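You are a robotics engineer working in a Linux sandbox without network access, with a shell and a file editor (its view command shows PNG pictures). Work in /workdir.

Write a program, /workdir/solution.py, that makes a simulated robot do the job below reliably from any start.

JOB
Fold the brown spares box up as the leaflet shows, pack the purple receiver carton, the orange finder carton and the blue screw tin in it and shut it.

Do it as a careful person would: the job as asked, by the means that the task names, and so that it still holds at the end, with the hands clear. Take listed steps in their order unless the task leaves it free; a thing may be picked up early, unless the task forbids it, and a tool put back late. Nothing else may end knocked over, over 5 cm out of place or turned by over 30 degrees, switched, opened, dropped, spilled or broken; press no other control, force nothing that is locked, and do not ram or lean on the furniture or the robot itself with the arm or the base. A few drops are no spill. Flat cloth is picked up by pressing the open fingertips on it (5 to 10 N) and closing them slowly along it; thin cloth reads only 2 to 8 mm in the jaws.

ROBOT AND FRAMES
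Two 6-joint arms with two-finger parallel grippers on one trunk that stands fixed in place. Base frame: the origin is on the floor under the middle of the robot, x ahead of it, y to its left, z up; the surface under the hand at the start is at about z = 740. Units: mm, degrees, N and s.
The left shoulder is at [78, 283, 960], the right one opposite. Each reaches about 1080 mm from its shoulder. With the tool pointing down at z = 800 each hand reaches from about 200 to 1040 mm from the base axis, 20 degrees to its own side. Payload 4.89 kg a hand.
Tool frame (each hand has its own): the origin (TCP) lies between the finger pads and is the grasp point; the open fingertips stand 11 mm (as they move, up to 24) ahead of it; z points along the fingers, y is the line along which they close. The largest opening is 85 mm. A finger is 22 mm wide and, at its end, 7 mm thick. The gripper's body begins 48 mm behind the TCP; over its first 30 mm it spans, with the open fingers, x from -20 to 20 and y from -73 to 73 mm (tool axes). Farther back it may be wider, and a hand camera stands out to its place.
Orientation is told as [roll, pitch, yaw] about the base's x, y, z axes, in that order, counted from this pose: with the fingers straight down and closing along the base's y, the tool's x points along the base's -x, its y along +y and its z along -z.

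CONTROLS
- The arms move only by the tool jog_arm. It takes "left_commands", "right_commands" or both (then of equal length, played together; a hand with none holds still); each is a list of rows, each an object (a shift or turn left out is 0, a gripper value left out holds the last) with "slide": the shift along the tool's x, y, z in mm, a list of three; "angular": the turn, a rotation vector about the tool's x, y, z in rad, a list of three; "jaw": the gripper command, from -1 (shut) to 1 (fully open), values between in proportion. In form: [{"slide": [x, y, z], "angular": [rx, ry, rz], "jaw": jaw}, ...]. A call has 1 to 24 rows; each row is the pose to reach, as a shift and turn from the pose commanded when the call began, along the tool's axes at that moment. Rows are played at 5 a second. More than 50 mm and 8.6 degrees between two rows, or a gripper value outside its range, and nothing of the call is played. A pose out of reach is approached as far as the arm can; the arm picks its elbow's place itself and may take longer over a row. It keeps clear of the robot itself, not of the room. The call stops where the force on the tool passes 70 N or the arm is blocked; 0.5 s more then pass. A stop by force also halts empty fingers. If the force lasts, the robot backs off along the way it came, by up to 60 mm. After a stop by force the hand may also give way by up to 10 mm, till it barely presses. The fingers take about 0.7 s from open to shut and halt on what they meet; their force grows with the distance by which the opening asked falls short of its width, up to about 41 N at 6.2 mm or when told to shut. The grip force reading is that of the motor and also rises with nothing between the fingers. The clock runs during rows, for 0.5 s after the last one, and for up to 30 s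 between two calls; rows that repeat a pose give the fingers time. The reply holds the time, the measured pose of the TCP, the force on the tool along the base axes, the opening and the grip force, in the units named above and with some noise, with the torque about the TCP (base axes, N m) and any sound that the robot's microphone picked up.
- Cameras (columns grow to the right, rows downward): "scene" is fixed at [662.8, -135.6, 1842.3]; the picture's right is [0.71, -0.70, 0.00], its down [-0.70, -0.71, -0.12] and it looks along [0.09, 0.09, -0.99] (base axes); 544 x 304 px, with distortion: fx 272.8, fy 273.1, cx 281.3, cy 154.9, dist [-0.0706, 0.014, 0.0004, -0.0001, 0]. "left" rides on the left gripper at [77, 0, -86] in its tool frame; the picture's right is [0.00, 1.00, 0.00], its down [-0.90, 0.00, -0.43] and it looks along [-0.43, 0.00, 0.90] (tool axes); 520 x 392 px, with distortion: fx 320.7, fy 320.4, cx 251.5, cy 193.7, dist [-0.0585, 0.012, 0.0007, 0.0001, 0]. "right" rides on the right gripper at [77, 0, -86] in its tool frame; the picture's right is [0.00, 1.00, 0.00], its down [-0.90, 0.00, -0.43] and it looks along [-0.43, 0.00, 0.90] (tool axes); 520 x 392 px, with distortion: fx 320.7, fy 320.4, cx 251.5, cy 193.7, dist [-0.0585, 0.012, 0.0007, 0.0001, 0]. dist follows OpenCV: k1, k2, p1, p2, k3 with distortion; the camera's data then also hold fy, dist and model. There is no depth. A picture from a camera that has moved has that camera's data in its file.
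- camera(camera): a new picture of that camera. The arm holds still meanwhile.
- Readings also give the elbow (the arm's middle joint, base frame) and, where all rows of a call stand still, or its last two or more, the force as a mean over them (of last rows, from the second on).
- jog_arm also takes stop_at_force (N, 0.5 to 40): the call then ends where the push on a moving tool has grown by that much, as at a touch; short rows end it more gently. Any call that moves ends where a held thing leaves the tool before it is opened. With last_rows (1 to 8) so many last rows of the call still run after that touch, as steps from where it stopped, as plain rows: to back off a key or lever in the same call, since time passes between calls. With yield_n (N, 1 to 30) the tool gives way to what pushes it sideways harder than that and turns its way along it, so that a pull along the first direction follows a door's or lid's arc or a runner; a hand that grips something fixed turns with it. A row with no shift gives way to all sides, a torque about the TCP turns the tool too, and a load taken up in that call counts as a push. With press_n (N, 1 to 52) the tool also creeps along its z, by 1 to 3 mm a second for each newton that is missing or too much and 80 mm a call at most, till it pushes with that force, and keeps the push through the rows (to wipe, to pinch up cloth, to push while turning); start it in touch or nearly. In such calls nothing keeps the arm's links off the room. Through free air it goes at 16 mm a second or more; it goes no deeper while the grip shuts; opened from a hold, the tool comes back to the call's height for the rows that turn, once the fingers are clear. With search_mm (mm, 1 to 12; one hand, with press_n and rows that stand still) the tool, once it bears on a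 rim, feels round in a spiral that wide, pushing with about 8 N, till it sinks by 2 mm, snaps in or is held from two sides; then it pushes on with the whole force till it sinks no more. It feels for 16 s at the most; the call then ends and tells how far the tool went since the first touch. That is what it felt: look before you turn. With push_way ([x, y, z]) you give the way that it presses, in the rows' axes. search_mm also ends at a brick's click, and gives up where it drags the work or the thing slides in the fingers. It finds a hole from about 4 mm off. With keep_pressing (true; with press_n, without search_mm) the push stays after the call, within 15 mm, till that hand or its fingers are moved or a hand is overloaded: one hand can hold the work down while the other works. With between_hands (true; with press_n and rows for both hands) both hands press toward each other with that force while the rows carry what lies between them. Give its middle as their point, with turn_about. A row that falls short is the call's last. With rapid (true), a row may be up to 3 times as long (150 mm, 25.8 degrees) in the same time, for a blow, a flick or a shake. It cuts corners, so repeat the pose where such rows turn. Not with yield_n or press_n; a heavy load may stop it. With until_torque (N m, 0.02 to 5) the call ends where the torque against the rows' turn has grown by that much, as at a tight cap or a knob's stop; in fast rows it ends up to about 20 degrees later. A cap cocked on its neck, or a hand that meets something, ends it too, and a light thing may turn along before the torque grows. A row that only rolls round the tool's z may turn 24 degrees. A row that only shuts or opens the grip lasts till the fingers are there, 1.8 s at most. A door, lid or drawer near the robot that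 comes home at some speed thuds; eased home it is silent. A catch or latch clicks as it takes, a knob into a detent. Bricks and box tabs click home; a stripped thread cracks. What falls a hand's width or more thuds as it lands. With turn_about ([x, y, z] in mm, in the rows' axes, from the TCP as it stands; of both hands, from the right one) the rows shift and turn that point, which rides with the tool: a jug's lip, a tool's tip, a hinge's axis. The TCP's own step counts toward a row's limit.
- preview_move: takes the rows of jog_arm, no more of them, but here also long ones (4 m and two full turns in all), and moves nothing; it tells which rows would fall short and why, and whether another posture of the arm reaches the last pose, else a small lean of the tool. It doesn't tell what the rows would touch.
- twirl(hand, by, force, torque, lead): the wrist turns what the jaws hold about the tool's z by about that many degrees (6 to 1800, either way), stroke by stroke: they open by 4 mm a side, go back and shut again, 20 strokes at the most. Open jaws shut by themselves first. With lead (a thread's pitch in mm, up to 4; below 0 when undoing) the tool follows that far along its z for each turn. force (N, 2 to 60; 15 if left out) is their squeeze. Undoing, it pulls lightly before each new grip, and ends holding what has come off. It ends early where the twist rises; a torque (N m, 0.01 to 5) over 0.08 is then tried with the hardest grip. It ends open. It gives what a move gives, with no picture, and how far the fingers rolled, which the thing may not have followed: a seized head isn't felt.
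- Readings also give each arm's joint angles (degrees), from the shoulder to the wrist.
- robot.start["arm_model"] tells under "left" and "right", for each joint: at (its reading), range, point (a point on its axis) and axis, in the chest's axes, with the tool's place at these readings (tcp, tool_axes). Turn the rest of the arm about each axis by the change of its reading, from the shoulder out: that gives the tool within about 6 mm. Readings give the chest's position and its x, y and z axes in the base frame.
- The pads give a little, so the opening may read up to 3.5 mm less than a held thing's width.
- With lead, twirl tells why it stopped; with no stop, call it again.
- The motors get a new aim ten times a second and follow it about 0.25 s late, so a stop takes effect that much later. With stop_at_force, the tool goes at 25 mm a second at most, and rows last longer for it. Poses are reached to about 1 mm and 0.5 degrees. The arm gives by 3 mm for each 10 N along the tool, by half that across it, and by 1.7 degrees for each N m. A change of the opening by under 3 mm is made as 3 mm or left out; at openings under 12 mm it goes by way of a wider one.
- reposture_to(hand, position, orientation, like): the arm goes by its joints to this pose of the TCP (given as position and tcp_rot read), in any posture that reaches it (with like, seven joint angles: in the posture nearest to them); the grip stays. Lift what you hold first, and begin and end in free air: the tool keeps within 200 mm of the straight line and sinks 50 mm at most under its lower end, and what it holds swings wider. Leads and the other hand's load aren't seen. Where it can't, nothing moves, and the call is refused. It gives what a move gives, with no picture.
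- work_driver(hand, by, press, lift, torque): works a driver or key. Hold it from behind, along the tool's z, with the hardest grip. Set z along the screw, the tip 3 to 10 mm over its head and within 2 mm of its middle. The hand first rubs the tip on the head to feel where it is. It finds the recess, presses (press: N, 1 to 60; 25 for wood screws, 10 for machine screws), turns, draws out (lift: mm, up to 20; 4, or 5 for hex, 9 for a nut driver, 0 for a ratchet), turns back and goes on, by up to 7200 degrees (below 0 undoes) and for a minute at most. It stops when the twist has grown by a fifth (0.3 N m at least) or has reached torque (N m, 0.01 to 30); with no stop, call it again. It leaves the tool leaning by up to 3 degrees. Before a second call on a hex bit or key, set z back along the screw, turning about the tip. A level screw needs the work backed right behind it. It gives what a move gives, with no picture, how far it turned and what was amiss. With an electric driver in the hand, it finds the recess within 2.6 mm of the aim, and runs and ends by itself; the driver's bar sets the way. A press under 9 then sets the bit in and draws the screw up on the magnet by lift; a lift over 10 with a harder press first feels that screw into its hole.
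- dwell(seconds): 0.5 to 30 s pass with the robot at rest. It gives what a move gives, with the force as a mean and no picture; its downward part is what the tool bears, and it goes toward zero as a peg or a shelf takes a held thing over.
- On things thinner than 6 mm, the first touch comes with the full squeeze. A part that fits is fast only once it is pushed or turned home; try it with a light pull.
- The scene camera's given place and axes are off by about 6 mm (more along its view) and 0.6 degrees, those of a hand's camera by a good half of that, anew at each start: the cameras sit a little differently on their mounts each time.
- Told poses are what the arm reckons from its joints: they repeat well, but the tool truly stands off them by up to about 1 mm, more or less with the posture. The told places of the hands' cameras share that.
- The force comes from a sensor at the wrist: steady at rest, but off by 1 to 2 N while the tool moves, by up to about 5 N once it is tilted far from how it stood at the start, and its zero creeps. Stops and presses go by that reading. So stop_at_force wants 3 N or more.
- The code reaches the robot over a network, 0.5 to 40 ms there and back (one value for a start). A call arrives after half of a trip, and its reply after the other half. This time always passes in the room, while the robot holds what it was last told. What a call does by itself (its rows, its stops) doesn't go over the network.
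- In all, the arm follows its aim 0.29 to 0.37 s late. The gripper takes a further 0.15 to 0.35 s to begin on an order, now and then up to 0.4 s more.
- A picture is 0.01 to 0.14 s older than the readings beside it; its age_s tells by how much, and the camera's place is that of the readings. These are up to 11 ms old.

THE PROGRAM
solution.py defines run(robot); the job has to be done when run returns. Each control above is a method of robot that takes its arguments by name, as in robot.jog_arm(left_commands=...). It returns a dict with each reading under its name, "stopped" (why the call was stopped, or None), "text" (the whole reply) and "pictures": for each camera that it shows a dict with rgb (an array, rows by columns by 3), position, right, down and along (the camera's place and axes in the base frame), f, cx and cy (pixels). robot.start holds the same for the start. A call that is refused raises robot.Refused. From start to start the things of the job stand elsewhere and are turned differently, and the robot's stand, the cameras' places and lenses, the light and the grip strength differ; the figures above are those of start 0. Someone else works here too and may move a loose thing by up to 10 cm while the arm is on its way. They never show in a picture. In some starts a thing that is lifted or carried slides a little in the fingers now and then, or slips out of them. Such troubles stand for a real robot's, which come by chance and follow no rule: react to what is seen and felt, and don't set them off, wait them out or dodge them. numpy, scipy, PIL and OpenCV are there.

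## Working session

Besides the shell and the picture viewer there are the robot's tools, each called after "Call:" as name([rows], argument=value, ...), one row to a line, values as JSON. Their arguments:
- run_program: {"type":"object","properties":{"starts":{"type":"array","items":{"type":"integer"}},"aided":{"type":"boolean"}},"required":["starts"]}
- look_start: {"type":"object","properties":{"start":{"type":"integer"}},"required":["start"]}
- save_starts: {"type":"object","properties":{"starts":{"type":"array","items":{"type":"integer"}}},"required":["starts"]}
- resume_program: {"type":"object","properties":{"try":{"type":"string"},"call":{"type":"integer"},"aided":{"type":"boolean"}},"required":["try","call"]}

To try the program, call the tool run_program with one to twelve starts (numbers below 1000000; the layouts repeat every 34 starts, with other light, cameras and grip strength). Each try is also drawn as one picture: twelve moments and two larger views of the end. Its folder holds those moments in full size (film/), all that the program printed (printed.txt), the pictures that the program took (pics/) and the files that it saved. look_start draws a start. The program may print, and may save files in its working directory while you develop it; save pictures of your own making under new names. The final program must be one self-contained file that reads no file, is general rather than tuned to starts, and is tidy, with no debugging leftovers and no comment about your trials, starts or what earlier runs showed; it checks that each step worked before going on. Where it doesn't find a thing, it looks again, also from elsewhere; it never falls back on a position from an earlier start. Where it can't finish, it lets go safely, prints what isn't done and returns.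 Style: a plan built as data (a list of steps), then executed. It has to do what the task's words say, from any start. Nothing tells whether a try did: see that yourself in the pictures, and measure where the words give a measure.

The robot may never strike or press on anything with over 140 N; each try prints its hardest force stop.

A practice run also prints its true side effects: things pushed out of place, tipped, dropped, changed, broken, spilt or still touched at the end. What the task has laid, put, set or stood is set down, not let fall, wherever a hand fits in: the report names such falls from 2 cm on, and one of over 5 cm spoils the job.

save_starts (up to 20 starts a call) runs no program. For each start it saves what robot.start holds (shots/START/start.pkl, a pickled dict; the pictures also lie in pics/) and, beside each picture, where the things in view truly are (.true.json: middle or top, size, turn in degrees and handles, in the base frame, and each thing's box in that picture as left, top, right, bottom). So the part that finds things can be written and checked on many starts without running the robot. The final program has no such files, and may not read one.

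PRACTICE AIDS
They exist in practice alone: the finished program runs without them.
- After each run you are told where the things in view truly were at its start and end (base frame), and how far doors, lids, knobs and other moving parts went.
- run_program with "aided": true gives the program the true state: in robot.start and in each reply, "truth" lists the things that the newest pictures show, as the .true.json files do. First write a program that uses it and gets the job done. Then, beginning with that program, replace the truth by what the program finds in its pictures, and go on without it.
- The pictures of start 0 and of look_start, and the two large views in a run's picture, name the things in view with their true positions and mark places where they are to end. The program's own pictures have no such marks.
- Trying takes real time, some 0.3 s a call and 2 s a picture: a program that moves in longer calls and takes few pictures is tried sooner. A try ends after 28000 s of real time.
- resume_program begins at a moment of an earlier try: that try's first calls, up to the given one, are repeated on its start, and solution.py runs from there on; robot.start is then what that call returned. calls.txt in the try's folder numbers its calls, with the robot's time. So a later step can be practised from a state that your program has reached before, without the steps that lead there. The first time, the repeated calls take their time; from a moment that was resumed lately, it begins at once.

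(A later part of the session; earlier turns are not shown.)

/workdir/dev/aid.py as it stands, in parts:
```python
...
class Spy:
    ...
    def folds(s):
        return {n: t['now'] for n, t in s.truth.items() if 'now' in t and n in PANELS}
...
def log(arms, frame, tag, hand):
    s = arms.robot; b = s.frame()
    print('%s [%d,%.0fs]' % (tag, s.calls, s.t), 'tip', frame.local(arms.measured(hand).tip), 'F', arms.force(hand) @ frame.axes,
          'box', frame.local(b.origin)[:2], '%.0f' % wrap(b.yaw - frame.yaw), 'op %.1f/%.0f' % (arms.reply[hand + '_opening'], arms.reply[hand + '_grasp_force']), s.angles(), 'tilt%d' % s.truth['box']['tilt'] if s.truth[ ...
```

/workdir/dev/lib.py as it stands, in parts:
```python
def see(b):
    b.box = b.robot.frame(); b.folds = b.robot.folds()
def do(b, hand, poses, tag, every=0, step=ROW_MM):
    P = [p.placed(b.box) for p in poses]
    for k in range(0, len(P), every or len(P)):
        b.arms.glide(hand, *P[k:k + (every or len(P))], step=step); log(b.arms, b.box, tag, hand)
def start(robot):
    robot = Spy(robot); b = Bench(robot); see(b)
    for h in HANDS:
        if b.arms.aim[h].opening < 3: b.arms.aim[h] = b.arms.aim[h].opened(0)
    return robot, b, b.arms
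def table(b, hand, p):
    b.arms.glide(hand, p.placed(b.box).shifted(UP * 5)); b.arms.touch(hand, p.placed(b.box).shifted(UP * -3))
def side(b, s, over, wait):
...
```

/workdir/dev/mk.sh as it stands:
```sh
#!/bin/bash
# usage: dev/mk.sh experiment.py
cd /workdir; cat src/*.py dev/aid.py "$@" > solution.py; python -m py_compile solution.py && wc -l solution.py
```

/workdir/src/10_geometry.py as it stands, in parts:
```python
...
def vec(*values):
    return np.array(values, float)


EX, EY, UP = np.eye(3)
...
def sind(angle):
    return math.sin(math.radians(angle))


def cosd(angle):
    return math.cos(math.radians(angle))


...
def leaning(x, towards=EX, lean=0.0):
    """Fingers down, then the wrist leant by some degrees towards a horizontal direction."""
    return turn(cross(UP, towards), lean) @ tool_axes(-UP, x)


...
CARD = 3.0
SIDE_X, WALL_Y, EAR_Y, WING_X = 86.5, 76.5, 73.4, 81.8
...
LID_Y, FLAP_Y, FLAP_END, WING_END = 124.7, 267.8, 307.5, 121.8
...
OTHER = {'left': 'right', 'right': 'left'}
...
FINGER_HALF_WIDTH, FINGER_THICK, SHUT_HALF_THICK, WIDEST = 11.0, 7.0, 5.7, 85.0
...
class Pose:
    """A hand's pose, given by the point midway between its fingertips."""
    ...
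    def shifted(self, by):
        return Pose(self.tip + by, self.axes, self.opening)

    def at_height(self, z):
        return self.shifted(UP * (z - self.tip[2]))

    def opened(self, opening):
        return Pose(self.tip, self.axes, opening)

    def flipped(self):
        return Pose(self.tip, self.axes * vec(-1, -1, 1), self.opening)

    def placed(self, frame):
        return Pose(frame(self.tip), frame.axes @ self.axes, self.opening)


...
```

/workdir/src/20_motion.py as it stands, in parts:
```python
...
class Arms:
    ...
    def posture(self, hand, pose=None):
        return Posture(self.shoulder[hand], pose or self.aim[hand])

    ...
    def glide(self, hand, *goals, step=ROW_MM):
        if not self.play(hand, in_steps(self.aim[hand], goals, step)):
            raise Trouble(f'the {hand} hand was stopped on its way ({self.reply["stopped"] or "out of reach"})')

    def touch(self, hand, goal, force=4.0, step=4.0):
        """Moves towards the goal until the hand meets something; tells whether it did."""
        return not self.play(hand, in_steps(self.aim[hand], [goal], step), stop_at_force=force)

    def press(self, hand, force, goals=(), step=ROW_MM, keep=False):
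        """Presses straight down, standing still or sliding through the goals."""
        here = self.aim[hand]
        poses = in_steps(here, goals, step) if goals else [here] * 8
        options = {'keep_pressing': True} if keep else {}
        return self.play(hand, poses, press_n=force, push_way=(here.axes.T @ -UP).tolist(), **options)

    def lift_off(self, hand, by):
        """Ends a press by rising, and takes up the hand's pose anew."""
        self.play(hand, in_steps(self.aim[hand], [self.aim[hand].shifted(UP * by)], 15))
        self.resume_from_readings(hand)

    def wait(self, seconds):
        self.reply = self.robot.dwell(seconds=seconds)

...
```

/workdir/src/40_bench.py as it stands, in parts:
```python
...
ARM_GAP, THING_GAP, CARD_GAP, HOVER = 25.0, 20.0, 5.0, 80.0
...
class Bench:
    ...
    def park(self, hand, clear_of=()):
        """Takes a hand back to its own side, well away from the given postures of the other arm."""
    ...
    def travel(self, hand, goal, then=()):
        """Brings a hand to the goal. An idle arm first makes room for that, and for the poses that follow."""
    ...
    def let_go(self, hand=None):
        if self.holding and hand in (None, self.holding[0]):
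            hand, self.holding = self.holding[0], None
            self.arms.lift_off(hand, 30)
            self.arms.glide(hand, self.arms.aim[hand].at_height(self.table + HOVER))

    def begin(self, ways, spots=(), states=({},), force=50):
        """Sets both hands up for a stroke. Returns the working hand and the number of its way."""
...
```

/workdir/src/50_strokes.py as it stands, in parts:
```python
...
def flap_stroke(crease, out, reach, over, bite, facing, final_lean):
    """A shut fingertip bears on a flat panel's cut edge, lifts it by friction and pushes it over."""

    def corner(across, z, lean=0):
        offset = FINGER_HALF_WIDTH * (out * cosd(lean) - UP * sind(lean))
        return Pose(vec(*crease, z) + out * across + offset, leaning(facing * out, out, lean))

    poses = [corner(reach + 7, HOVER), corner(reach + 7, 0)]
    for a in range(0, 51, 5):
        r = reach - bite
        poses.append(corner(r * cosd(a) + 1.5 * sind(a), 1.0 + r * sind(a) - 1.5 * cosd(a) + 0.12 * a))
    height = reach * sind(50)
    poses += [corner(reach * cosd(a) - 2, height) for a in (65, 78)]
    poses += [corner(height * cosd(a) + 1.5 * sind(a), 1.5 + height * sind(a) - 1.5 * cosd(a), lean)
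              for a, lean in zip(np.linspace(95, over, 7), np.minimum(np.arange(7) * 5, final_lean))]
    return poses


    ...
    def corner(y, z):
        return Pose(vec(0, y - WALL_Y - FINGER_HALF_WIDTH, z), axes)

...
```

Call:
resume_program(try="027_start19", call=96, aided=true)

```text
start 19: the program ran to its end; ended at 254 s after 13 calls; force stops 0; side effects: none; picture: runs/028_start19/film.png
truly, at the start (base frame, mm): brown spares box middle [778.0, 56.0, 741.0], turned 178.0 degrees; purple receiver carton middle [867.0, 408.0, 749.0], turned 27.0 degrees; brown spares box inside top [778.0, 54.0, 743.0], turned 178.0 degrees; orange finder carton middle [685.0, 304.0, 749.0], turned 140.0 degrees; blue screw tin middle [878.0, -311.0, 749.0], turned 46.0 degrees; brown spares box right lid wing middle [672.0, -140.0, 741.0], turned to 0.0 degrees (shut 90.0, open 0.0); brown spares box right back ear middle [665.0, -41.0, 741.0], turned to 0.0 degrees (shut 90.0, open 0.0); brown spares box lid middle [772.0, -140.0, 741.0], turned to 0.0 degrees (shut 90.0, open 0.0); brown spares box right side middle [668.0, 59.0, 741.0], turned to 0.0 degrees (shut 90.0, open 0.0); brown spares box back wall middle [775.0, -45.0, 741.0], turned to -0.0 degrees (shut 90.0, open 0.0); brown spares box lid flap middle [769.0, -231.0, 741.0], turned to 0.0 degrees (shut 90.0, open 0.0); brown spares box right front ear middle [671.0, 162.0, 741.0], turned to -0.0 degrees (shut 90.0, open 0.0); brown spares box inner wall middle [783.0, 211.0, 741.0], turned to 0.0 degrees (shut 90.0, open 0.0); brown spares box left lid wing middle [872.0, -147.0, 741.0], turned to 0.0 degrees (shut 90.0, open 0.0)
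truly, at the end (base frame, mm): brown spares box middle [725.0, 38.0, 742.0], turned -177.0 degrees; purple receiver carton middle [867.0, 408.0, 749.0], turned 27.0 degrees; brown spares box inside top [725.0, 36.0, 743.0], turned -177.0 degrees; orange finder carton middle [685.0, 304.0, 749.0], turned 140.0 degrees; blue screw tin middle [878.0, -311.0, 749.0], turned 46.0 degrees; brown spares box left back ear middle [788.0, -35.0, 765.0], turned to 84.6 degrees (shut 90.0, open 0.0); brown spares box back wall middle [730.0, -63.0, 742.0], turned to -0.0 degrees (shut 90.0, open 0.0); brown spares box right back ear middle [669.0, -40.0, 765.0], turned to 85.3 degrees (shut 90.0, open 0.0); brown spares box left side middle [812.0, 42.0, 766.0], turned to 90.2 degrees (shut 90.0, open 0.0); brown spares box right side middle [639.0, 34.0, 766.0], turned to 90.4 degrees (shut 90.0, open 0.0); brown spares box wall top middle [722.0, 111.0, 790.0], turned to 77.1 degrees (shut 90.0, open 0.0); brown spares box inner wall middle [722.0, 108.0, 767.0], turned to 101.8 degrees (shut 90.0, open 0.0); brown spares box front wall middle [722.0, 115.0, 766.0], turned to 89.6 degrees (shut 90.0, open 0.0); brown spares box lid middle [734.0, -158.0, 741.0], turned to 0.0 degrees (shut 90.0, open 0.0); brown spares box right lid wing middle [634.0, -166.0, 742.0], turned to 0.0 degrees (shut 90.0, open 0.0); brown spares box lid flap middle [738.0, -249.0, 741.0], turned to 0.0 degrees (shut 90.0, open 0.0)
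truly, parts that move: brown spares box right lid wing turns from 90 (shut) to 0 (open) degrees: 0 at the start, 0 to 0 on the way, 0 at the end; brown spares box right back ear turns from 90 (shut) to 0 (open) degrees: 0 at the start, 0 to 85.3 on the way, 85.3 at the end; brown spares box lid turns from 90 (shut) to 0 (open) degrees: 0 at the start, 0 to 0 on the way, 0 at the end; brown spares box right side turns from 90 (shut) to 0 (open) degrees: 0 at the start, 0 to 90.4 on the way, 90.4 at the end; brown spares box back wall turns from 90 (shut) to 0 (open) degrees: -0 at the start, -0 to -0 on the way, -0 at the end; brown spares box lid flap turns from 90 (shut) to 0 (open) degrees: 0 at the start, 0 to 0 on the way, 0 at the end; brown spares box right front ear turns from 90 (shut) to 0 (open) degrees: -0 at the start, -0 to 101.1 on the way, 89.6 at the end; brown spares box inner wall turns from 90 (shut) to 0 (open) degrees: 0 at the start, 0 to 109.5 on the way, 101.8 at the end
start [0,234s] tip [  0.8 -63.   23.5] F [ 0.6 -3.8  2.6] box [0. 0.] 0 op 30.4/4 front=90 inner=40 lfe=91 rfe=92 top=97 
roll [1,236s] tip [ -0.3 -62.8  18.4] F [ 1.5 -4.7  7.8] box [0. 0.] 0 op 30.8/4 front=90 inner=45 lfe=90 rfe=91 top=98 
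roll [2,237s] tip [ -0.9 -63.   13.5] F [ 0.6 -3.1  6.9] box [0. 0.] 0 op 30.0/3 front=90 inner=50 lfe=90 rfe=90 top=98 
roll [3,238s] tip [ -0.6 -63.6   8.5] F [ 0.6 -5.1  6.7] box [0. 0.] 0 op 29.3/5 front=90 inner=56 lfe=90 rfe=90 top=98 
roll [4,240s] tip [ -0.5 -65.3   7.9] F [-1.4 -3.6  4.6] box [0. 0.] 0 op 26.0/7 front=90 inner=61 lfe=90 rfe=90 top=97 
roll [5,242s] tip [ -0.7 -66.7   8. ] F [-2.  -0.2  3.1] box [0. 0.] 0 op 23.6/11 front=89 inner=71 lfe=90 rfe=90 top=91 
roll [6,244s] tip [ -0.7 -68.9   8.3] F [0.  0.7 0.8] box [0. 0.] 0 op 19.6/11 front=89 inner=86 lfe=90 rfe=90 top=81 
roll [7,245s] tip [ -0.7 -71.5   8.5] F [ 0.3 -0.6 -0.4] box [-1.  0.] 0 op 14.4/9 front=89 inner=102 lfe=90 rfe=90 top=72 
roll [8,247s] tip [ -0.8 -73.6   9. ] F [-1.3 -2.  -0.2] box [-1.  0.] 0 op 9.1/17 front=90 inner=110 lfe=90 rfe=90 top=71 
pinch [9,249s] tip [ -0.8 -73.6   9. ] F [-0.9 -4.2 -0.1] box [-1.  0.] 0 op 9.1/17 front=90 inner=110 lfe=90 rfe=90 top=71 
open [10,251s] tip [  0.1 -72.2   9.7] F [ 0.2 -0.6 -0.1] box [-1.  0.] 0 op 30.4/0 front=90 inner=102 lfe=90 rfe=90 top=76 
off [11,252s] tip [  0.7 -71.8 138.9] F [-0.2 -0.2 -0.5] box [-1.  0.] 0 op 30.4/0 front=90 inner=102 lfe=90 rfe=90 top=77
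```

```bash
cd /workdir; tail -1 runs/028_start19/calls.txt
cat >> dev/lib.py <<'E'
def wing(b, name, over, wait):
    if name == 'flap': crease, out, reach, spots = (0, FLAP_Y), EY, FLAP_END - FLAP_Y, [(x, y) for x in (0, -25, 25) for y in (150, 180)]
    else:
        s = 1 if name.startswith('right') else -1
        crease, out, reach, spots = (s * WING_X, 205), s * EX, 40, [(-s * x, y) for x in (20, 45) for y in (205, 170, 235)]
    ways = [flap_stroke(crease, out, reach, over, 9, f, l) for l in (0, 8) for f in (1, -1)]
    hand, k = b.begin(ways, spots, [{name: 90}, {name: 140}, {name: 170}]); see(b)
    w = ways[k]; table(b, hand, w[1])
    do(b, hand, w[2:3], 'bite', step=5); do(b, hand, w[3:-1], 'lift'); do(b, hand, w[-1:], 'push', every=1)
    b.arms.wait(wait); log(b.arms, b.box, 'wait', hand)
    do(b, hand, w[-2:14:-2] + [w[15].shifted(out * 10), w[15].shifted(out * 10).at_height(HOVER)], 'back'); see(b)
E
cat > dev/e4.py <<'E'
def run(robot):
    robot, b, a = start(robot); hand = 'left'; robot.only = ('front', 'top', 'inner', 'wing', 'flap', 'lid')
    a.aim['right'] = a.aim['right'].opened(0); a.glide('right', a.aim['right'].at_height(840)); b.park('right'); robot.camera(camera='scene'); see(b)
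    p = Pose(vec(0, -70, 60), leaning(EX)).placed(b.box)
    if not a.posture(hand, p).possible: p = p.flipped()
    b.travel(hand, p.shifted(UP * 20)); a.glide(hand, p); a.touch(hand, p.shifted(UP * -15)); log(a, b.box, 'touch', hand)
    for f in (8, 16, 25, 35):
        a.press(hand, f); log(a, b.box, 'press', hand)
    print(a.reply['text'][-300:])
    a.lift_off(hand, 40); log(a, b.box, 'off', hand)
    robot.only = ('wing', 'flap', 'lid', 'top')
    wing(b, 'right wing', 165, 8); wing(b, 'left wing', 172, 8); wing(b, 'flap', 175, 12)
    b.let_go()
E
dev/mk.sh dev/lib.py dev/e4.py
```

```text
109 253.5 s jog_arm
695 solution.py
```

Call:
resume_program(try="028_start19", call=109, aided=true)

```text
start 19: the program ran to its end; ended at 379 s after 53 calls; force stops 0; side effects: none; picture: runs/029_start19/film.png
truly, at the start (base frame, mm): brown spares box middle [778.0, 56.0, 741.0], turned 178.0 degrees; purple receiver carton middle [867.0, 408.0, 749.0], turned 27.0 degrees; brown spares box inside top [778.0, 54.0, 743.0], turned 178.0 degrees; orange finder carton middle [685.0, 304.0, 749.0], turned 140.0 degrees; blue screw tin middle [878.0, -311.0, 749.0], turned 46.0 degrees; brown spares box right lid wing middle [672.0, -140.0, 741.0], turned to 0.0 degrees (shut 90.0, open 0.0); brown spares box right back ear middle [665.0, -41.0, 741.0], turned to 0.0 degrees (shut 90.0, open 0.0); brown spares box lid middle [772.0, -140.0, 741.0], turned to 0.0 degrees (shut 90.0, open 0.0); brown spares box right side middle [668.0, 59.0, 741.0], turned to 0.0 degrees (shut 90.0, open 0.0); brown spares box back wall middle [775.0, -45.0, 741.0], turned to -0.0 degrees (shut 90.0, open 0.0); brown spares box lid flap middle [769.0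, -231.0, 741.0], turned to 0.0 degrees (shut 90.0, open 0.0); brown spares box right front ear middle [671.0, 162.0, 741.0], turned to -0.0 degrees (shut 90.0, open 0.0); brown spares box inner wall middle [783.0, 211.0, 741.0], turned to 0.0 degrees (shut 90.0, open 0.0); brown spares box left lid wing middle [872.0, -147.0, 741.0], turned to 0.0 degrees (shut 90.0, open 0.0)
truly, at the end (base frame, mm): brown spares box middle [730.0, 38.0, 742.0], turned -179.0 degrees; purple receiver carton middle [867.0, 408.0, 749.0], turned 27.0 degrees; blue screw tin middle [878.0, -311.0, 749.0], turned 46.0 degrees; brown spares box lid flap middle [736.0, -225.0, 761.0], turned to 103.2 degrees (shut 90.0, open 0.0); brown spares box left back ear middle [791.0, -36.0, 765.0], turned to 84.5 degrees (shut 90.0, open 0.0); brown spares box back wall middle [732.0, -63.0, 742.0], turned to -0.1 degrees (shut 90.0, open 0.0); brown spares box left lid wing middle [813.0, -159.0, 759.0], turned to 101.0 degrees (shut 90.0, open 0.0); brown spares box lid middle [735.0, -158.0, 741.0], turned to 0.1 degrees (shut 90.0, open 0.0); brown spares box right back ear middle [672.0, -39.0, 765.0], turned to 85.3 degrees (shut 90.0, open 0.0); brown spares box left side middle [816.0, 40.0, 766.0], turned to 90.2 degrees (shut 90.0, open 0.0); brown spares box right lid wing middle [634.0, -164.0, 742.0], turned to 1.3 degrees (shut 90.0, open 0.0); brown spares box right side middle [643.0, 36.0, 766.0], turned to 90.4 degrees (shut 90.0, open 0.0); brown spares box wall top middle [728.0, 112.0, 789.0], turned to 94.0 degrees (shut 90.0, open 0.0); brown spares box inner wall middle [728.0, 108.0, 765.0], turned to 85.1 degrees (shut 90.0, open 0.0); brown spares box front wall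 middle [728.0, 115.0, 766.0], turned to 89.4 degrees (shut 90.0, open 0.0); brown spares box right front ear middle [671.0, 110.0, 765.0], turned to 89.6 degrees (shut 90.0, open 0.0)
truly, parts that move: brown spares box right lid wing turns from 90 (shut) to 0 (open) degrees: 0 at the start, 0 to 1.4 on the way, 1.3 at the end; brown spares box right back ear turns from 90 (shut) to 0 (open) degrees: 0 at the start, 0 to 85.3 on the way, 85.3 at the end; brown spares box lid turns from 90 (shut) to 0 (open) degrees: 0 at the start, 0 to 0.1 on the way, 0.1 at the end; brown spares box right side turns from 90 (shut) to 0 (open) degrees: 0 at the start, 0 to 90.4 on the way, 90.4 at the end; brown spares box back wall turns from 90 (shut) to 0 (open) degrees: -0 at the start, -0.1 to -0 on the way, -0.1 at the end; brown spares box lid flap turns from 90 (shut) to 0 (open) degrees: 0 at the start, 0 to 171.8 on the way, 103.2 at the end; brown spares box right front ear turns from 90 (shut) to 0 (open) degrees: -0 at the start, -0 to 91.7 on the way, 89.6 at the end; brown spares box inner wall turns from 90 (shut) to 0 (open) degrees: 0 at the start, 0 to 109.5 on the way, 85.1 at the end
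ox [0. 0.] 0 op 0.0/19 front=90 inner=98 rfe=90 top=81 
press [7,265s] tip [  0.9 -69.3  52.1] F [ 2.1 -0.6  7.3] box [0. 0.] 0 op 0.0/19 front=90 inner=98 rfe=90 top=81 
press [8,267s] tip [  0.9 -68.6  51.4] F [ 4.1 -0.2 15.1] box [0. 0.] 0 op 0.0/20 front=90 inner=92 rfe=90 top=87 
press [9,269s] tip [  0.6 -68.3  50.4] F [ 5.6 -0.3 23.7] box [0. 0.] 0 op 0.0/19 front=90 inner=85 rfe=90 top=94 
press [10,271s] tip [  0.6 -68.3  50.3] F [ 8.3 -1.7 33.9] box [0. 0.] 0 op 0.0/19 front=90 inner=85 rfe=90 top=94 

right_grasp_force: 17.8
right_joint angles: [-1.7, 1.2, 0.0, 115.6, 116.5, 90.1, -31.7]
right_elbow: [69.0, -413.1, 1385.0]
left joints allow a turn about the tool's z of: [190.0, -150.0]
chest position: [-1.1, -0.0, 960.0]
chest axes: [[1.0, 0.0, 0.001], [0.0, 1.0, 0.0001], [-0.001, -0.0001, 1.0]]
off [11,273s] tip [  0.7 -69.9  73. ] F [ 0.2 -0.3 -0.8] box [0. 0.] 0 op 0.0/19 front=89 inner=85 rfe=90 top=94 
bite [19,288s] tip [136.8 204.7  -2.3] F [33.  -4.2  2.6] box [0. 0.] 0 op 0.0/20 top=94 
lift [20,293s] tip [ 66.6 205.2  16.6] F [-0.7 -0.6  0.9] box [-3.  -0.8] -1 op 0.0/20 rw=1 top=94 
push [21,294s] tip [ 63.6 205.2  11.3] F [ 0.6 -0.6 -0.5] box [-3.  -0.8] -1 op 0.0/20 rw=1 top=94 
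wait [22,303s] tip [ 63.5 205.   11. ] F [ 0.4 -0.8 -0.4] box [-3.  -0.8] -1 op 0.0/20 rw=1 top=94 
back [23,304s] tip [101.9 205.3  79.9] F [ 0.8 -0.6 -0.6] box [-3.  -0.8] -1 op 0.0/19 rw=1 top=94 
bite [33,324s] tip [-132.6  207.4    2.8] F [-25.5   3.1   0.2] box [-1.  0.] 0 op 0.0/14 lw=4 rw=1 top=94 
lift [34,328s] tip [-64.8 204.8  13.9] F [-1.8 -0.3  2.5] box [-1.  0.] 0 op 0.0/14 lw=156 rw=1 top=94 
push [35,329s] tip [-62.5 204.6   7.5] F [-2.1 -0.1  2.9] box [-1.  0.] 0 op 0.0/14 lw=168 rw=1 top=94 
wait [36,338s] tip [-62.2 204.8   6.4] F [-1.9 -0.1  2.7] box [-1.  0.] 0 op 0.0/14 lw=170 rw=1 top=94 
back [37,339s] tip [-101.2  204.3   80. ] F [ 0.1  0.3 -0.1] box [-1.  0.] 0 op 0.0/17 lw=101 rw=1 top=94 
bite [47,357s] tip [ -0.2 317.9   0.2] F [ 2.  18.6  1.8] box [0. 0.] 0 op 0.0/14 lw=101 rw=1 top=94 
lift [48,361s] tip [ -0.5 250.5  12.3] F [-0.7  0.1  3.6] box [-1.  0.] 0 op 0.0/14 flap=158 lw=101 rw=1 top=94 
push [49,362s] tip [ -0.3 248.5   5.6] F [0.  0.3 3.7] box [-1.  0.] 0 op 0.0/14 flap=172 lw=101 rw=1 top=94 
wait [50,374s] tip [ -0.4 248.6   5.5] F [-0.3  0.4  3.5] box [-1.  0.] 0 op 0.0/14 flap=172 lw=101 rw=1 top=94 
back [51,376s] tip [ -0.2 287.6  80.2] F [-0.1  0.3 -0.4] box [-1.  0.] 0 op 0.0/17 flap=103 lw=101 rw=1 top=94
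```

```bash
cd /workdir; head -4 runs/029_start19/printed.txt | cut -c1-200; tail -1 runs/029_start19/calls.txt; grep -il "click\|sound" runs/02*/printed.txt
python - <<'E'
p='src/50_strokes.py'; s=open(p).read()
s=s.replace('''    poses = [corner(reach + 7, HOVER), corner(reach + 7, 0)]
    for a in range(0, 51, 5):
        r = reach - bite
        poses.append(corner(r * cosd(a) + 1.5 * sind(a), 1.0 + r * sind(a) - 1.5 * cosd(a) + 0.12 * a))
''','''    poses = [corner(reach + 7, HOVER), corner(reach + 7, 0.6), corner(reach - 1, 0.6)]
    for a in range(5, 51, 5):
        r = reach - bite
        poses.append(corner(r * cosd(a) + 1.5 * sind(a), 1.0 + r * sind(a) - 1.5 * cosd(a) + 0.12 * a))
''')
s+='''

LID_REACH = FLAP_Y + CARD / 2 - WALL_Y


def lid_corner(y, z, facing):
    return Pose(vec(0, WALL_Y + y + FINGER_HALF_WIDTH, z), leaning(facing * EY))


def raising_stroke(bite, facing):
    """A shut fingertip bears on the lid's far end and lifts the lid and the back wall upright."""
    poses = [lid_corner(LID_REACH + 7, z, facing) for z in (HOVER, 0.6)] + [lid_corner(LID_REACH - 1, 0.6, facing)]
    for a in np.arange(2, 99, 3):
        sink = max(0, a - 40) * 0.4
        poses.append(lid_corner((LID_REACH - bite) * cosd(a) + 1.5 * sind(a),
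                                1.0 + LID_REACH * sind(a) - 1.5 * cosd(a) - sink, facing))
    return poses


def shutting_stroke(start_angle, facing):
    """A shut fingertip pushes the lid up from behind, over and down."""
    poses = [lid_corner(LID_REACH * cosd(a) + 1.5, LID_REACH * sind(a) - 20, facing)
             for a in np.linspace(start_angle - 7, 90, 10)]
    poses += [lid_corner(-124 * sind(a) + 1.5 * cosd(a), 49.5 + 124 * cosd(a) + 1.5 * sind(a), facing)
              for a in range(5, 91, 5)]
    return [poses[0].shifted(UP * 50)] + poses
'''
open(p,'w').write(s)
p='dev/lib.py'; s=open(p).read()
s=s.replace("b.arms.touch(hand, p.placed(b.box).shifted(UP * -3))","print('table', b.arms.touch(hand, p.placed(b.box).shifted(UP * -3))); b.arms.glide(hand, p.placed(b.box))")
open(p,'w').write(s)
E
cat > dev/e4.py <<'E'
def run(robot):
    robot, b, a = start(robot); robot.only = ('wing', 'flap', 'lid', 'back'); robot.camera(camera='scene'); see(b)
    wing(b, 'right wing', 165, 6)
    ways = [raising_stroke(2.5, f) for f in (1, -1)]
    hand, k = b.begin(ways, [(0, 0), (0, -20)], [{}, {'back': 90, 'lid': 10}]); see(b)
    w = ways[k]; table(b, hand, w[1])
    do(b, hand, w[2:3], 'bite', step=5); do(b, hand, w[3:], 'lift', every=7)
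    a.wait(10); log(a, b.box, 'wait', hand)
    do(b, hand, [w[j] for j in range(-2, -20, -3)] + [w[-19].shifted(vec(0, 25, 0)), w[-19].shifted(vec(0, 25, 60))], 'back'); see(b)
    b.let_go(); robot.camera(camera='scene'); see(b)
    stop = Pose(vec(0, -WALL_Y - 2.5 - 11 * cosd(30), 30), leaning(-EY, -EY, 30), 85).placed(b.box)
    A = OTHER[hand]; print(a.posture(A, stop).spin)
    b.travel(A, stop.shifted(b.box.axes @ vec(0, -12, 50))); a.glide(A, stop.shifted(b.box.axes @ vec(0, -12, 0)), stop); log(a, b.box, 'stop', A)
    w = shutting_stroke(b.folds['back'], 1 - 2 * k)
    b.holding = A, stop, None
    b.travel(hand, w[0].placed(b.box))
    do(b, hand, w[1:11], 'up', every=5); do(b, hand, w[11:23], 'over', every=4); robot.camera(camera=A)
    do(b, hand, w[23:], 'down', every=2); robot.camera(camera=A)
    for f in (10, 25):
        a.press(hand, f); log(a, b.box, 'press', hand)
    a.lift_off(hand, 15); log(a, b.box, 'off', hand)
    a.lift_off(hand, 80); log(a, b.box, 'off', hand); robot.camera(camera=A)
    a.wait(10); log(a, b.box, 'wait', hand)
E
dev/mk.sh dev/lib.py dev/e4.py
```

```text
   ! ['heard: click, click']
touch [6,262s] tip [  0.9 -69.5  52.5] F [0.1 0.4 0.2] box [0. 0.] 0 op 0.0/19 front=90 inner=98 rfe=90 top=81 
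press [7,265s] tip [  0.9 -69.3  52.1] F [ 2.1 -0.6  7.3] box [0. 0.] 0 op 0.0/19 front=90 inner=98 rfe=90 top=81 
press [8,267s] tip [  0.9 -68.6  51.4] F [ 4.1 -0.2 15.1] box [0. 0.] 0 op 0.0/20 front=90 inner=92 rfe=90 top=87 
162 379.0 s jog_arm
runs/029_start19/printed.txt
731 solution.py
```

Call:
resume_program(try="029_start19", call=162, aided=true)

```text
start 19: the program crashed; ended at 464 s after 41 calls; force stops 1, the hardest at 70 N; side effects: none; picture: runs/030_start19/film.png
truly, at the start (base frame, mm): brown spares box middle [778.0, 56.0, 741.0], turned 178.0 degrees; purple receiver carton middle [867.0, 408.0, 749.0], turned 27.0 degrees; brown spares box inside top [778.0, 54.0, 743.0], turned 178.0 degrees; orange finder carton middle [685.0, 304.0, 749.0], turned 140.0 degrees; blue screw tin middle [878.0, -311.0, 749.0], turned 46.0 degrees; brown spares box right lid wing middle [672.0, -140.0, 741.0], turned to 0.0 degrees (shut 90.0, open 0.0); brown spares box right back ear middle [665.0, -41.0, 741.0], turned to 0.0 degrees (shut 90.0, open 0.0); brown spares box lid middle [772.0, -140.0, 741.0], turned to 0.0 degrees (shut 90.0, open 0.0); brown spares box right side middle [668.0, 59.0, 741.0], turned to 0.0 degrees (shut 90.0, open 0.0); brown spares box back wall middle [775.0, -45.0, 741.0], turned to -0.0 degrees (shut 90.0, open 0.0); brown spares box lid flap middle [769.0, -231.0, 741.0], turned to 0.0 degrees (shut 90.0, open 0.0); brown spares box right front ear middle [671.0, 162.0, 741.0], turned to -0.0 degrees (shut 90.0, open 0.0); brown spares box inner wall middle [783.0, 211.0, 741.0], turned to 0.0 degrees (shut 90.0, open 0.0); brown spares box left lid wing middle [872.0, -147.0,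 741.0], turned to 0.0 degrees (shut 90.0, open 0.0)
truly, at the end (base frame, mm): brown spares box middle [731.0, 38.0, 742.0], turned -178.0 degrees; purple receiver carton middle [867.0, 408.0, 749.0], turned 27.0 degrees; brown spares box inside top [731.0, 36.0, 743.0], turned -178.0 degrees; orange finder carton middle [685.0, 304.0, 749.0], turned 140.0 degrees; blue screw tin middle [878.0, -311.0, 749.0], turned 46.0 degrees; brown spares box lid flap middle [740.0, -225.0, 761.0], turned to 103.2 degrees (shut 90.0, open 0.0); brown spares box wall top middle [728.0, 112.0, 789.0], turned to 94.0 degrees (shut 90.0, open 0.0); brown spares box front wall middle [728.0, 115.0, 766.0], turned to 89.4 degrees (shut 90.0, open 0.0); brown spares box inner wall middle [729.0, 108.0, 765.0], turned to 85.1 degrees (shut 90.0, open 0.0); brown spares box lid middle [738.0, -158.0, 742.0], turned to -0.0 degrees (shut 90.0, open 0.0); brown spares box left lid wing middle [816.0, -158.0, 759.0], turned to 100.9 degrees (shut 90.0, open 0.0); brown spares box right side middle [645.0, 35.0, 766.0], turned to 90.3 degrees (shut 90.0, open 0.0); brown spares box left side middle [817.0, 41.0, 766.0], turned to 90.2 degrees (shut 90.0, open 0.0); brown spares box right lid wing middle [638.0, -165.0, 742.0], turned to 1.3 degrees (shut 90.0, open 0.0); brown spares box right back ear middle [674.0, -39.0, 765.0], turned to 85.3 degrees (shut 90.0, open 0.0); brown spares box left back ear middle [793.0, -36.0, 765.0], turned to 84.5 degrees (shut 90.0, open 0.0)
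truly, parts that move: brown spares box right lid wing turns from 90 (shut) to 0 (open) degrees: 0 at the start, 0 to 1.4 on the way, 1.3 at the end; brown spares box right back ear turns from 90 (shut) to 0 (open) degrees: 0 at the start, 0 to 85.3 on the way, 85.3 at the end; brown spares box lid turns from 90 (shut) to 0 (open) degrees: 0 at the start, -0.1 to 0.1 on the way, -0 at the end; brown spares box right side turns from 90 (shut) to 0 (open) degrees: 0 at the start, 0 to 90.4 on the way, 90.3 at the end; brown spares box back wall turns from 90 (shut) to 0 (open) degrees: -0 at the start, -0.1 to 0.1 on the way, 0 at the end; brown spares box lid flap turns from 90 (shut) to 0 (open) degrees: 0 at the start, 0 to 171.8 on the way, 103.2 at the end; brown spares box right front ear turns from 90 (shut) to 0 (open) degrees: -0 at the start, -0 to -0 on the way, -0 at the end; brown spares box inner wall turns from 90 (shut) to 0 (open) degrees: 0 at the start, 0 to 101.8 on the way, 85.1 at the end
p [ 64.8 204.5  10.7] F [ 0.1 -0.   0.4] box [-1.  1.] 1 op 0.0/17 flap=103 lbe=84 lw=101 rbe=85 rw=1 
back [15,412s] tip [102.9 204.9  80.9] F [-0.1  0.2 -0.2] box [-1.  1.] 1 op 0.0/18 flap=103 lbe=84 lw=101 rbe=85 rw=1 
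table True
bite [27,433s] tip [ -0.1 279.7   0.3] F [-0.1  0.4 -0.2] box [0. 0.] 0 op 0.0/18 flap=103 lbe=84 lw=101 rbe=85 rw=1 
lift [28,435s] tip [  0.  267.1  66. ] F [ 0.3  0.3 -0.3] box [-1.  0.] 0 op 0.0/18 flap=103 lbe=84 lw=101 rbe=85 rw=1 
lift [29,437s] tip [  0.1 232.3 125.6] F [-0.2  0.1 -0.3] box [-1.  0.] 0 op 0.0/18 flap=103 lbe=84 lw=101 rbe=85 rw=1 
lift [30,439s] tip [  0.1 178.2 161.3] F [ 0.1  0.5 -0.3] box [-1.  0.] 0 op 0.0/17 flap=103 lbe=84 lw=101 rbe=85 rw=1 
lift [31,441s] tip [  0.  112.1 174.2] F [ 0.3 -0.   0. ] box [-1.  0.] 0 op 0.0/17 flap=103 lbe=84 lw=101 rbe=85 rw=1 
lift [32,443s] tip [ -0.1  62.  167.8] F [0.3 0.4 0.2] box [-1.  0.] 0 op 0.0/17 flap=103 lbe=84 lw=101 rbe=85 rw=1 
wait [33,453s] tip [ -0.   62.  167.9] F [0.3 0.4 0.2] box [-1.  0.] 0 op 0.0/18 flap=103 lbe=84 lw=101 rbe=85 rw=1 
back [34,456s] tip [  0.9 250.4 191.8] F [ 0.1  0.4 -0.4] box [-1.  0.] 0 op 0.0/18 flap=103 lbe=84 lw=101 rbe=85 rw=1 
-84.41265956595717
stop [39,461s] tip [  0.1 -89.1  30.8] F [ 0.6 -0.7 -0.7] box [0. 0.] 0 op 85.1/0 flap=103 lbe=84 lw=101 rbe=85 rw=1 
   ! ['stops so far: 1, the hardest at 70 N', 'stopped in row 2 (right hand): the force on the tool passed its limit at 70 N (the readings are from after the stop); the commande']
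Traceback (most recent call last):
  File "solution.py", line 725, in run
    do(b, hand, w[1:11], 'up', every=5); do(b, hand, w[11:23], 'over', every=4); robot.camera(camera=A)
    ~~^^^^^^^^^^^^^^^^^^^^^^^^^^^^^^^^^
  File "solution.py", line 675, in do
    b.arms.glide(hand, *P[k:k + (every or len(P))], step=step); log(b.arms, b.box, tag, hand)
    ~~~~~~~~~~~~^^^^^^^^^^^^^^^^^^^^^^^^^^^^^^^^^^^^^^^^^^^^^^
  File "solution.py", line 336, in glide
    raise Trouble(f'the {hand} hand was stopped on its way ({self.reply["stopped"] or "out of reach"})')
<run_path>.Trouble: the right hand was stopped on its way (stopped in row 2 (right hand): the force on the tool passed its limit at 70 N (the readings are from after the stop); the commanded pose is now the measured one)
```

```bash
cd /workdir; ls; ls src dev runs; wc -l src/*.py dev/*.py; cat src/10_geometry.py
```

```text
__pycache__
dev
pics
runs
shots
showtrue.py
solution.py
src
start0
dev:
aid.py
base.py
e1.py
e2.py
e3.py
e4.py
lib.py
mk.sh
mont.py
vis.py

runs:
003_start3
004_start3
005_start29
006_start19
007_start19
008_start19
009_start19
010_start19
011_start19
012_start19
013_start19
014_start19
015_start19
016_start19
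017_start19
018_start19
019_start19
020_start19
021_start19
022_start19
023_start19
024_start19
025_start19
026_start19
027_start19
028_start19
029_start19
030_start19

src:
10_geometry.py
20_motion.py
40_bench.py
50_strokes.py
  269 src/10_geometry.py
  101 src/20_motion.py
  173 src/40_bench.py
   94 src/50_strokes.py
   32 dev/aid.py
   65 dev/base.py
   19 dev/e1.py
    6 dev/e2.py
   20 dev/e3.py
   23 dev/e4.py
   39 dev/lib.py
   11 dev/mont.py
   12 dev/vis.py
  864 total
import itertools
import math

import cv2
import numpy as np
from scipy.optimize import least_squares
from scipy.spatial import cKDTree
from scipy.spatial.distance import cdist
from scipy.spatial.transform import Rotation


class Trouble(Exception):
    """A step cannot be done or did not work."""


# ---------------------------------------------------------------- geometry

def vec(*values):
    return np.array(values, float)


EX, EY, UP = np.eye(3)
FINGERS_DOWN = np.diag([-1.0, 1.0, -1.0])


def sind(angle):
    return math.sin(math.radians(angle))


def cosd(angle):
    return math.cos(math.radians(angle))


def wrap(angle):
    return (angle + 180) % 360 - 180


def heading(v):
    return math.degrees(math.atan2(v[1], v[0]))


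def level(angle):
    """The horizontal unit vector with this heading."""
    return vec(cosd(angle), sind(angle), 0)


def norm(v):
    return math.sqrt(float(np.dot(v, v)))


def unit(v):
    return np.asarray(v, float) / norm(v)


def cross(a, b):
    return vec(a[1] * b[2] - a[2] * b[1], a[2] * b[0] - a[0] * b[2], a[0] * b[1] - a[1] * b[0])


def turn(axis, angle):
    x, y, z = unit(axis)
    k = np.array([[0, -z, y], [z, 0, -x], [-y, x, 0]])
    return np.eye(3) + sind(angle) * k + (1 - cosd(angle)) * k @ k


def tool_axes(z, x):
    """Tool axes with the fingers along z and the camera's side towards x."""
    z = unit(z)
    x = unit(x - z * np.dot(x, z))
    return np.column_stack([x, cross(z, x), z])


def leaning(x, towards=EX, lean=0.0):
    """Fingers down, then the wrist leant by some degrees towards a horizontal direction."""
    return turn(cross(UP, towards), lean) @ tool_axes(-UP, x)


class Frame:
    """A rigid placement: turns local points into the parent's."""

    def __init__(self, axes=np.eye(3), origin=np.zeros(3)):
        self.axes, self.origin = axes, np.asarray(origin, float)

    def __call__(self, points):
        return np.asarray(points, float) @ self.axes.T + self.origin

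    def local(self, points):
        return (np.asarray(points, float) - self.origin) @ self.axes

    def then(self, inner):
        return Frame(self.axes @ inner.axes, self(inner.origin))

    @property
    def yaw(self):
        return heading(self.axes[:, 0])


def standing(x, y, z, yaw):
    return Frame(turn(UP, yaw), (x, y, z))


# ---------------------------------------------------------------- the box
# Box frame: origin on the table under the middle of the floor panel, y towards the lid.

CARD = 3.0
SIDE_X, WALL_Y, EAR_Y, WING_X = 86.5, 76.5, 73.4, 81.8
WALL_H, SIDE_H = 48.0, 48.5
TOP_Y, INNER_Y, INNER_END = -124.5, -131.5, -177.0
LID_Y, FLAP_Y, FLAP_END, WING_END = 124.7, 267.8, 307.5, 121.8


def both_halves(half):
    return half + [(-x, y) for x, y in reversed(half)]


def make_panels():
    """name: (parent, point on the crease, folding axis, outline in the flat blank)"""
    panels = {
        'floor': (None, (0, 0), EX, both_halves([(SIDE_X, -WALL_Y), (SIDE_X, WALL_Y)])),
        'front': ('floor', (0, -WALL_Y), -EX, both_halves([(88, TOP_Y), (88, -WALL_Y)])),
        'top': ('front', (0, TOP_Y), -EX, both_halves([(83.5, INNER_Y), (83.5, TOP_Y)])),
        'inner': ('top', (0, INNER_Y), -EX, both_halves(
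            [(29.5, INNER_END), (31.5, -180), (63, -180), (65, INNER_END), (81.5, INNER_END), (83.5, INNER_Y)])),
        'back': ('floor', (0, WALL_Y), EX, both_halves([(SIDE_X, WALL_Y), (SIDE_X, LID_Y)])),
        'lid': ('back', (0, LID_Y), EX, both_halves([(WING_X, LID_Y), (WING_X, FLAP_Y)])),
        'flap': ('lid', (0, FLAP_Y), EX, both_halves([(77, FLAP_Y), (65, FLAP_END)])),
    }
    for s, side in ((1, 'right'), (-1, 'left')):
        halves = {
            'side': ('floor', (SIDE_X, 0), -s * EY,
                     [(SIDE_X, -EAR_Y), (135, -EAR_Y), (135, EAR_Y), (SIDE_X, EAR_Y)]),
            'front ear': (side + ' side', (111, -EAR_Y), -EX,
                          [(90, -EAR_Y), (90, -132.5), (123, -132.5), (133, -112), (133, -EAR_Y)]),
            'back ear': (side + ' side', (111, EAR_Y), EX,
                         [(90, EAR_Y), (133, EAR_Y), (133, 109), (123, 128.5), (90, 128.5)]),
            'wing': ('lid', (WING_X, 196), -s * EY,
                     [(WING_X, 131), (89, 132.5), (98, 138), (107, 148), (115, 161), (WING_END, 176),
                      (WING_END, 246), (WING_X, 261)]),
        }
        for name, (parent, (x, y), axis, outline) in halves.items():
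            panels[side + ' ' + name] = (parent, (s * x, y), axis, [(s * u, v) for u, v in outline])
    return panels


PANELS = make_panels()
NAMED_SIDE = {1: 'right', -1: 'left'}


def panel_frames(folds):
    """For each panel, the placement that takes its flat coordinates into the box frame."""
    frames = {}
    for name, (parent, (x, y), axis, _) in PANELS.items():
        crease, axes = vec(x, y, CARD / 2), turn(axis, folds.get(name, 0.0))
        own = Frame(axes, crease - axes @ crease)
        frames[name] = frames[parent].then(own) if parent else own
    return frames


def along_outline(outline, spacing):
    points = []
    for a, b in zip(np.array(outline, float), np.roll(outline, -1, 0)):
        count = max(1, round(norm(b - a) / spacing))
        points += [a + (b - a) * k / count for k in range(count)]
    return np.array(points)


def panel_points(outline, spacing=9):
    polygon = np.float32(outline)
    low, high = polygon.min(0), polygon.max(0)
    grid = [(x, y) for x in np.arange(low[0], high[0], spacing) for y in np.arange(low[1], high[1], spacing)
            if cv2.pointPolygonTest(polygon, (float(x), float(y)), False) > 0]
    flat = np.vstack([along_outline(outline, spacing / 2), np.reshape(grid, (-1, 2))])
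    return np.column_stack([flat, np.full(len(flat), CARD / 2)])


PANEL_POINTS = {name: panel_points(panel[3]) for name, panel in PANELS.items()}


def box_points(folds, names=PANELS):
    frames = panel_frames(folds)
    return np.vstack([frames[name](PANEL_POINTS[name]) for name in names])


# ---------------------------------------------------------------- the arms

HANDS = {'left': 1, 'right': -1}
OTHER = {'left': 'right', 'right': 'left'}
UPPER_ARM, FOREARM, WRIST_OFFSET, WRIST_LINK, TOOL_LENGTH = 425.0, 392.2, 134.0, 100.0, 242.0
FINGER_HALF_WIDTH, FINGER_THICK, SHUT_HALF_THICK, WIDEST = 11.0, 7.0, 5.7, 85.0
CAMERA_AT = vec(77, 0, -86)


def tip_ahead(opening):
    """How far the fingertips stand ahead of the TCP."""
    swing = 37.6 - (WIDEST - opening) / 2
    return 11 + 0.9 * (math.sqrt(57.15 ** 2 - swing ** 2) - 43.04)


class Pose:
    """A hand's pose, given by the point midway between its fingertips."""

    def __init__(self, tip, axes, opening=0.0):
        self.tip, self.axes, self.opening = np.asarray(tip, float), axes, opening

    @property
    def tcp(self):
        return self.tip - self.axes[:, 2] * tip_ahead(self.opening)

    def shifted(self, by):
        return Pose(self.tip + by, self.axes, self.opening)

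    def at_height(self, z):
        return self.shifted(UP * (z - self.tip[2]))

    def opened(self, opening):
        return Pose(self.tip, self.axes, opening)

    def flipped(self):
        return Pose(self.tip, self.axes * vec(-1, -1, 1), self.opening)

    def placed(self, frame):
        return Pose(frame(self.tip), frame.axes @ self.axes, self.opening)


def hand_balls(opening):
    """Balls (x, y, z, radius) in the tool frame that cover the hand; the 12 of the pads come first."""
    tip, gap = tip_ahead(opening), opening / 2
    pads = [(x, s * (gap + 3.5), tip - back, 5.5) for s in (1, -1) for x in (-6, 6) for back in (5.5, 18, 31)]
    links = []
    for s in (1, -1):
        knuckle, root = vec(0, s * (gap + 16), tip - 50), vec(0, s * 54, -60 - opening * 0.28)
        links += [(*(knuckle + (root - knuckle) * k), 14) for k in (0, 0.33, 0.67, 1)]
        links += [(x, s * (gap + 3), tip - 52, 10) for x in (-9, 9)]
    body = [(0, -16, -68, 22), (0, 16, -68, 22), (80, 0, -96, 21), (55, 0, -110, 12), (-48, 0, -100, 23)]
    body += [(0, 0, z, 44) for z in (-112, -145, -180, -220, -260)]
    return np.array(pads + links + body)


class Posture:
    """How an arm stands for a pose: its reserve of reach, its last joint, and balls that cover it."""

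    def __init__(self, shoulder, pose):
        s = np.sign(shoulder[1])
        z = pose.axes[:, 2]
        wrist = pose.tcp - TOOL_LENGTH * z
        out = wrist - shoulder
        facing = heading(out) + s * math.degrees(math.asin(min(1, WRIST_OFFSET / norm(out[:2]))))
        ahead, aside = level(facing), level(facing + 90)
        self.link = unit(cross(z, aside))
        bend = wrist - WRIST_LINK * self.link
        end = bend + s * WRIST_OFFSET * aside
        span = norm(end - shoulder)
        self.reserve = min(UPPER_ARM + FOREARM - span, span - 230)
        self.spin = math.degrees(math.atan2(-z @ cross(self.link, -pose.axes[:, 0]), -self.link @ pose.axes[:, 0]))
        cosine = (UPPER_ARM ** 2 + span ** 2 - FOREARM ** 2) / (2 * UPPER_ARM * span)
        rise = math.atan2(end[2] - shoulder[2], (end - shoulder) @ ahead) + math.acos(min(1, cosine))
        elbow = shoulder + UPPER_ARM * (math.cos(rise) * ahead + math.sin(rise) * UP)
        limbs = ((bend - 20 * self.link, wrist, 4, 44), (end + 22 * s * aside, bend, 5, 44), (end, elbow, 8, 46),
                 (elbow - 138 * s * aside, shoulder - 138 * s * aside, 6, 62))
        hand = hand_balls(pose.opening)
        self.centres = np.vstack([hand[:, :3] @ pose.axes.T + pose.tcp]
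                                 + [a + np.outer(np.arange(n) / (n - 1), b - a) for a, b, n, _ in limbs])
        self.radii = np.concatenate([hand[:, 3]] + [np.full(n, r) for _, _, n, r in limbs])

    @property
    def possible(self):
        return self.reserve > 6 and abs(self.spin) < 168

    def gap_to(self, centres, radii):
        return float((cdist(self.centres, centres) - radii - self.radii[:, None]).min())
```

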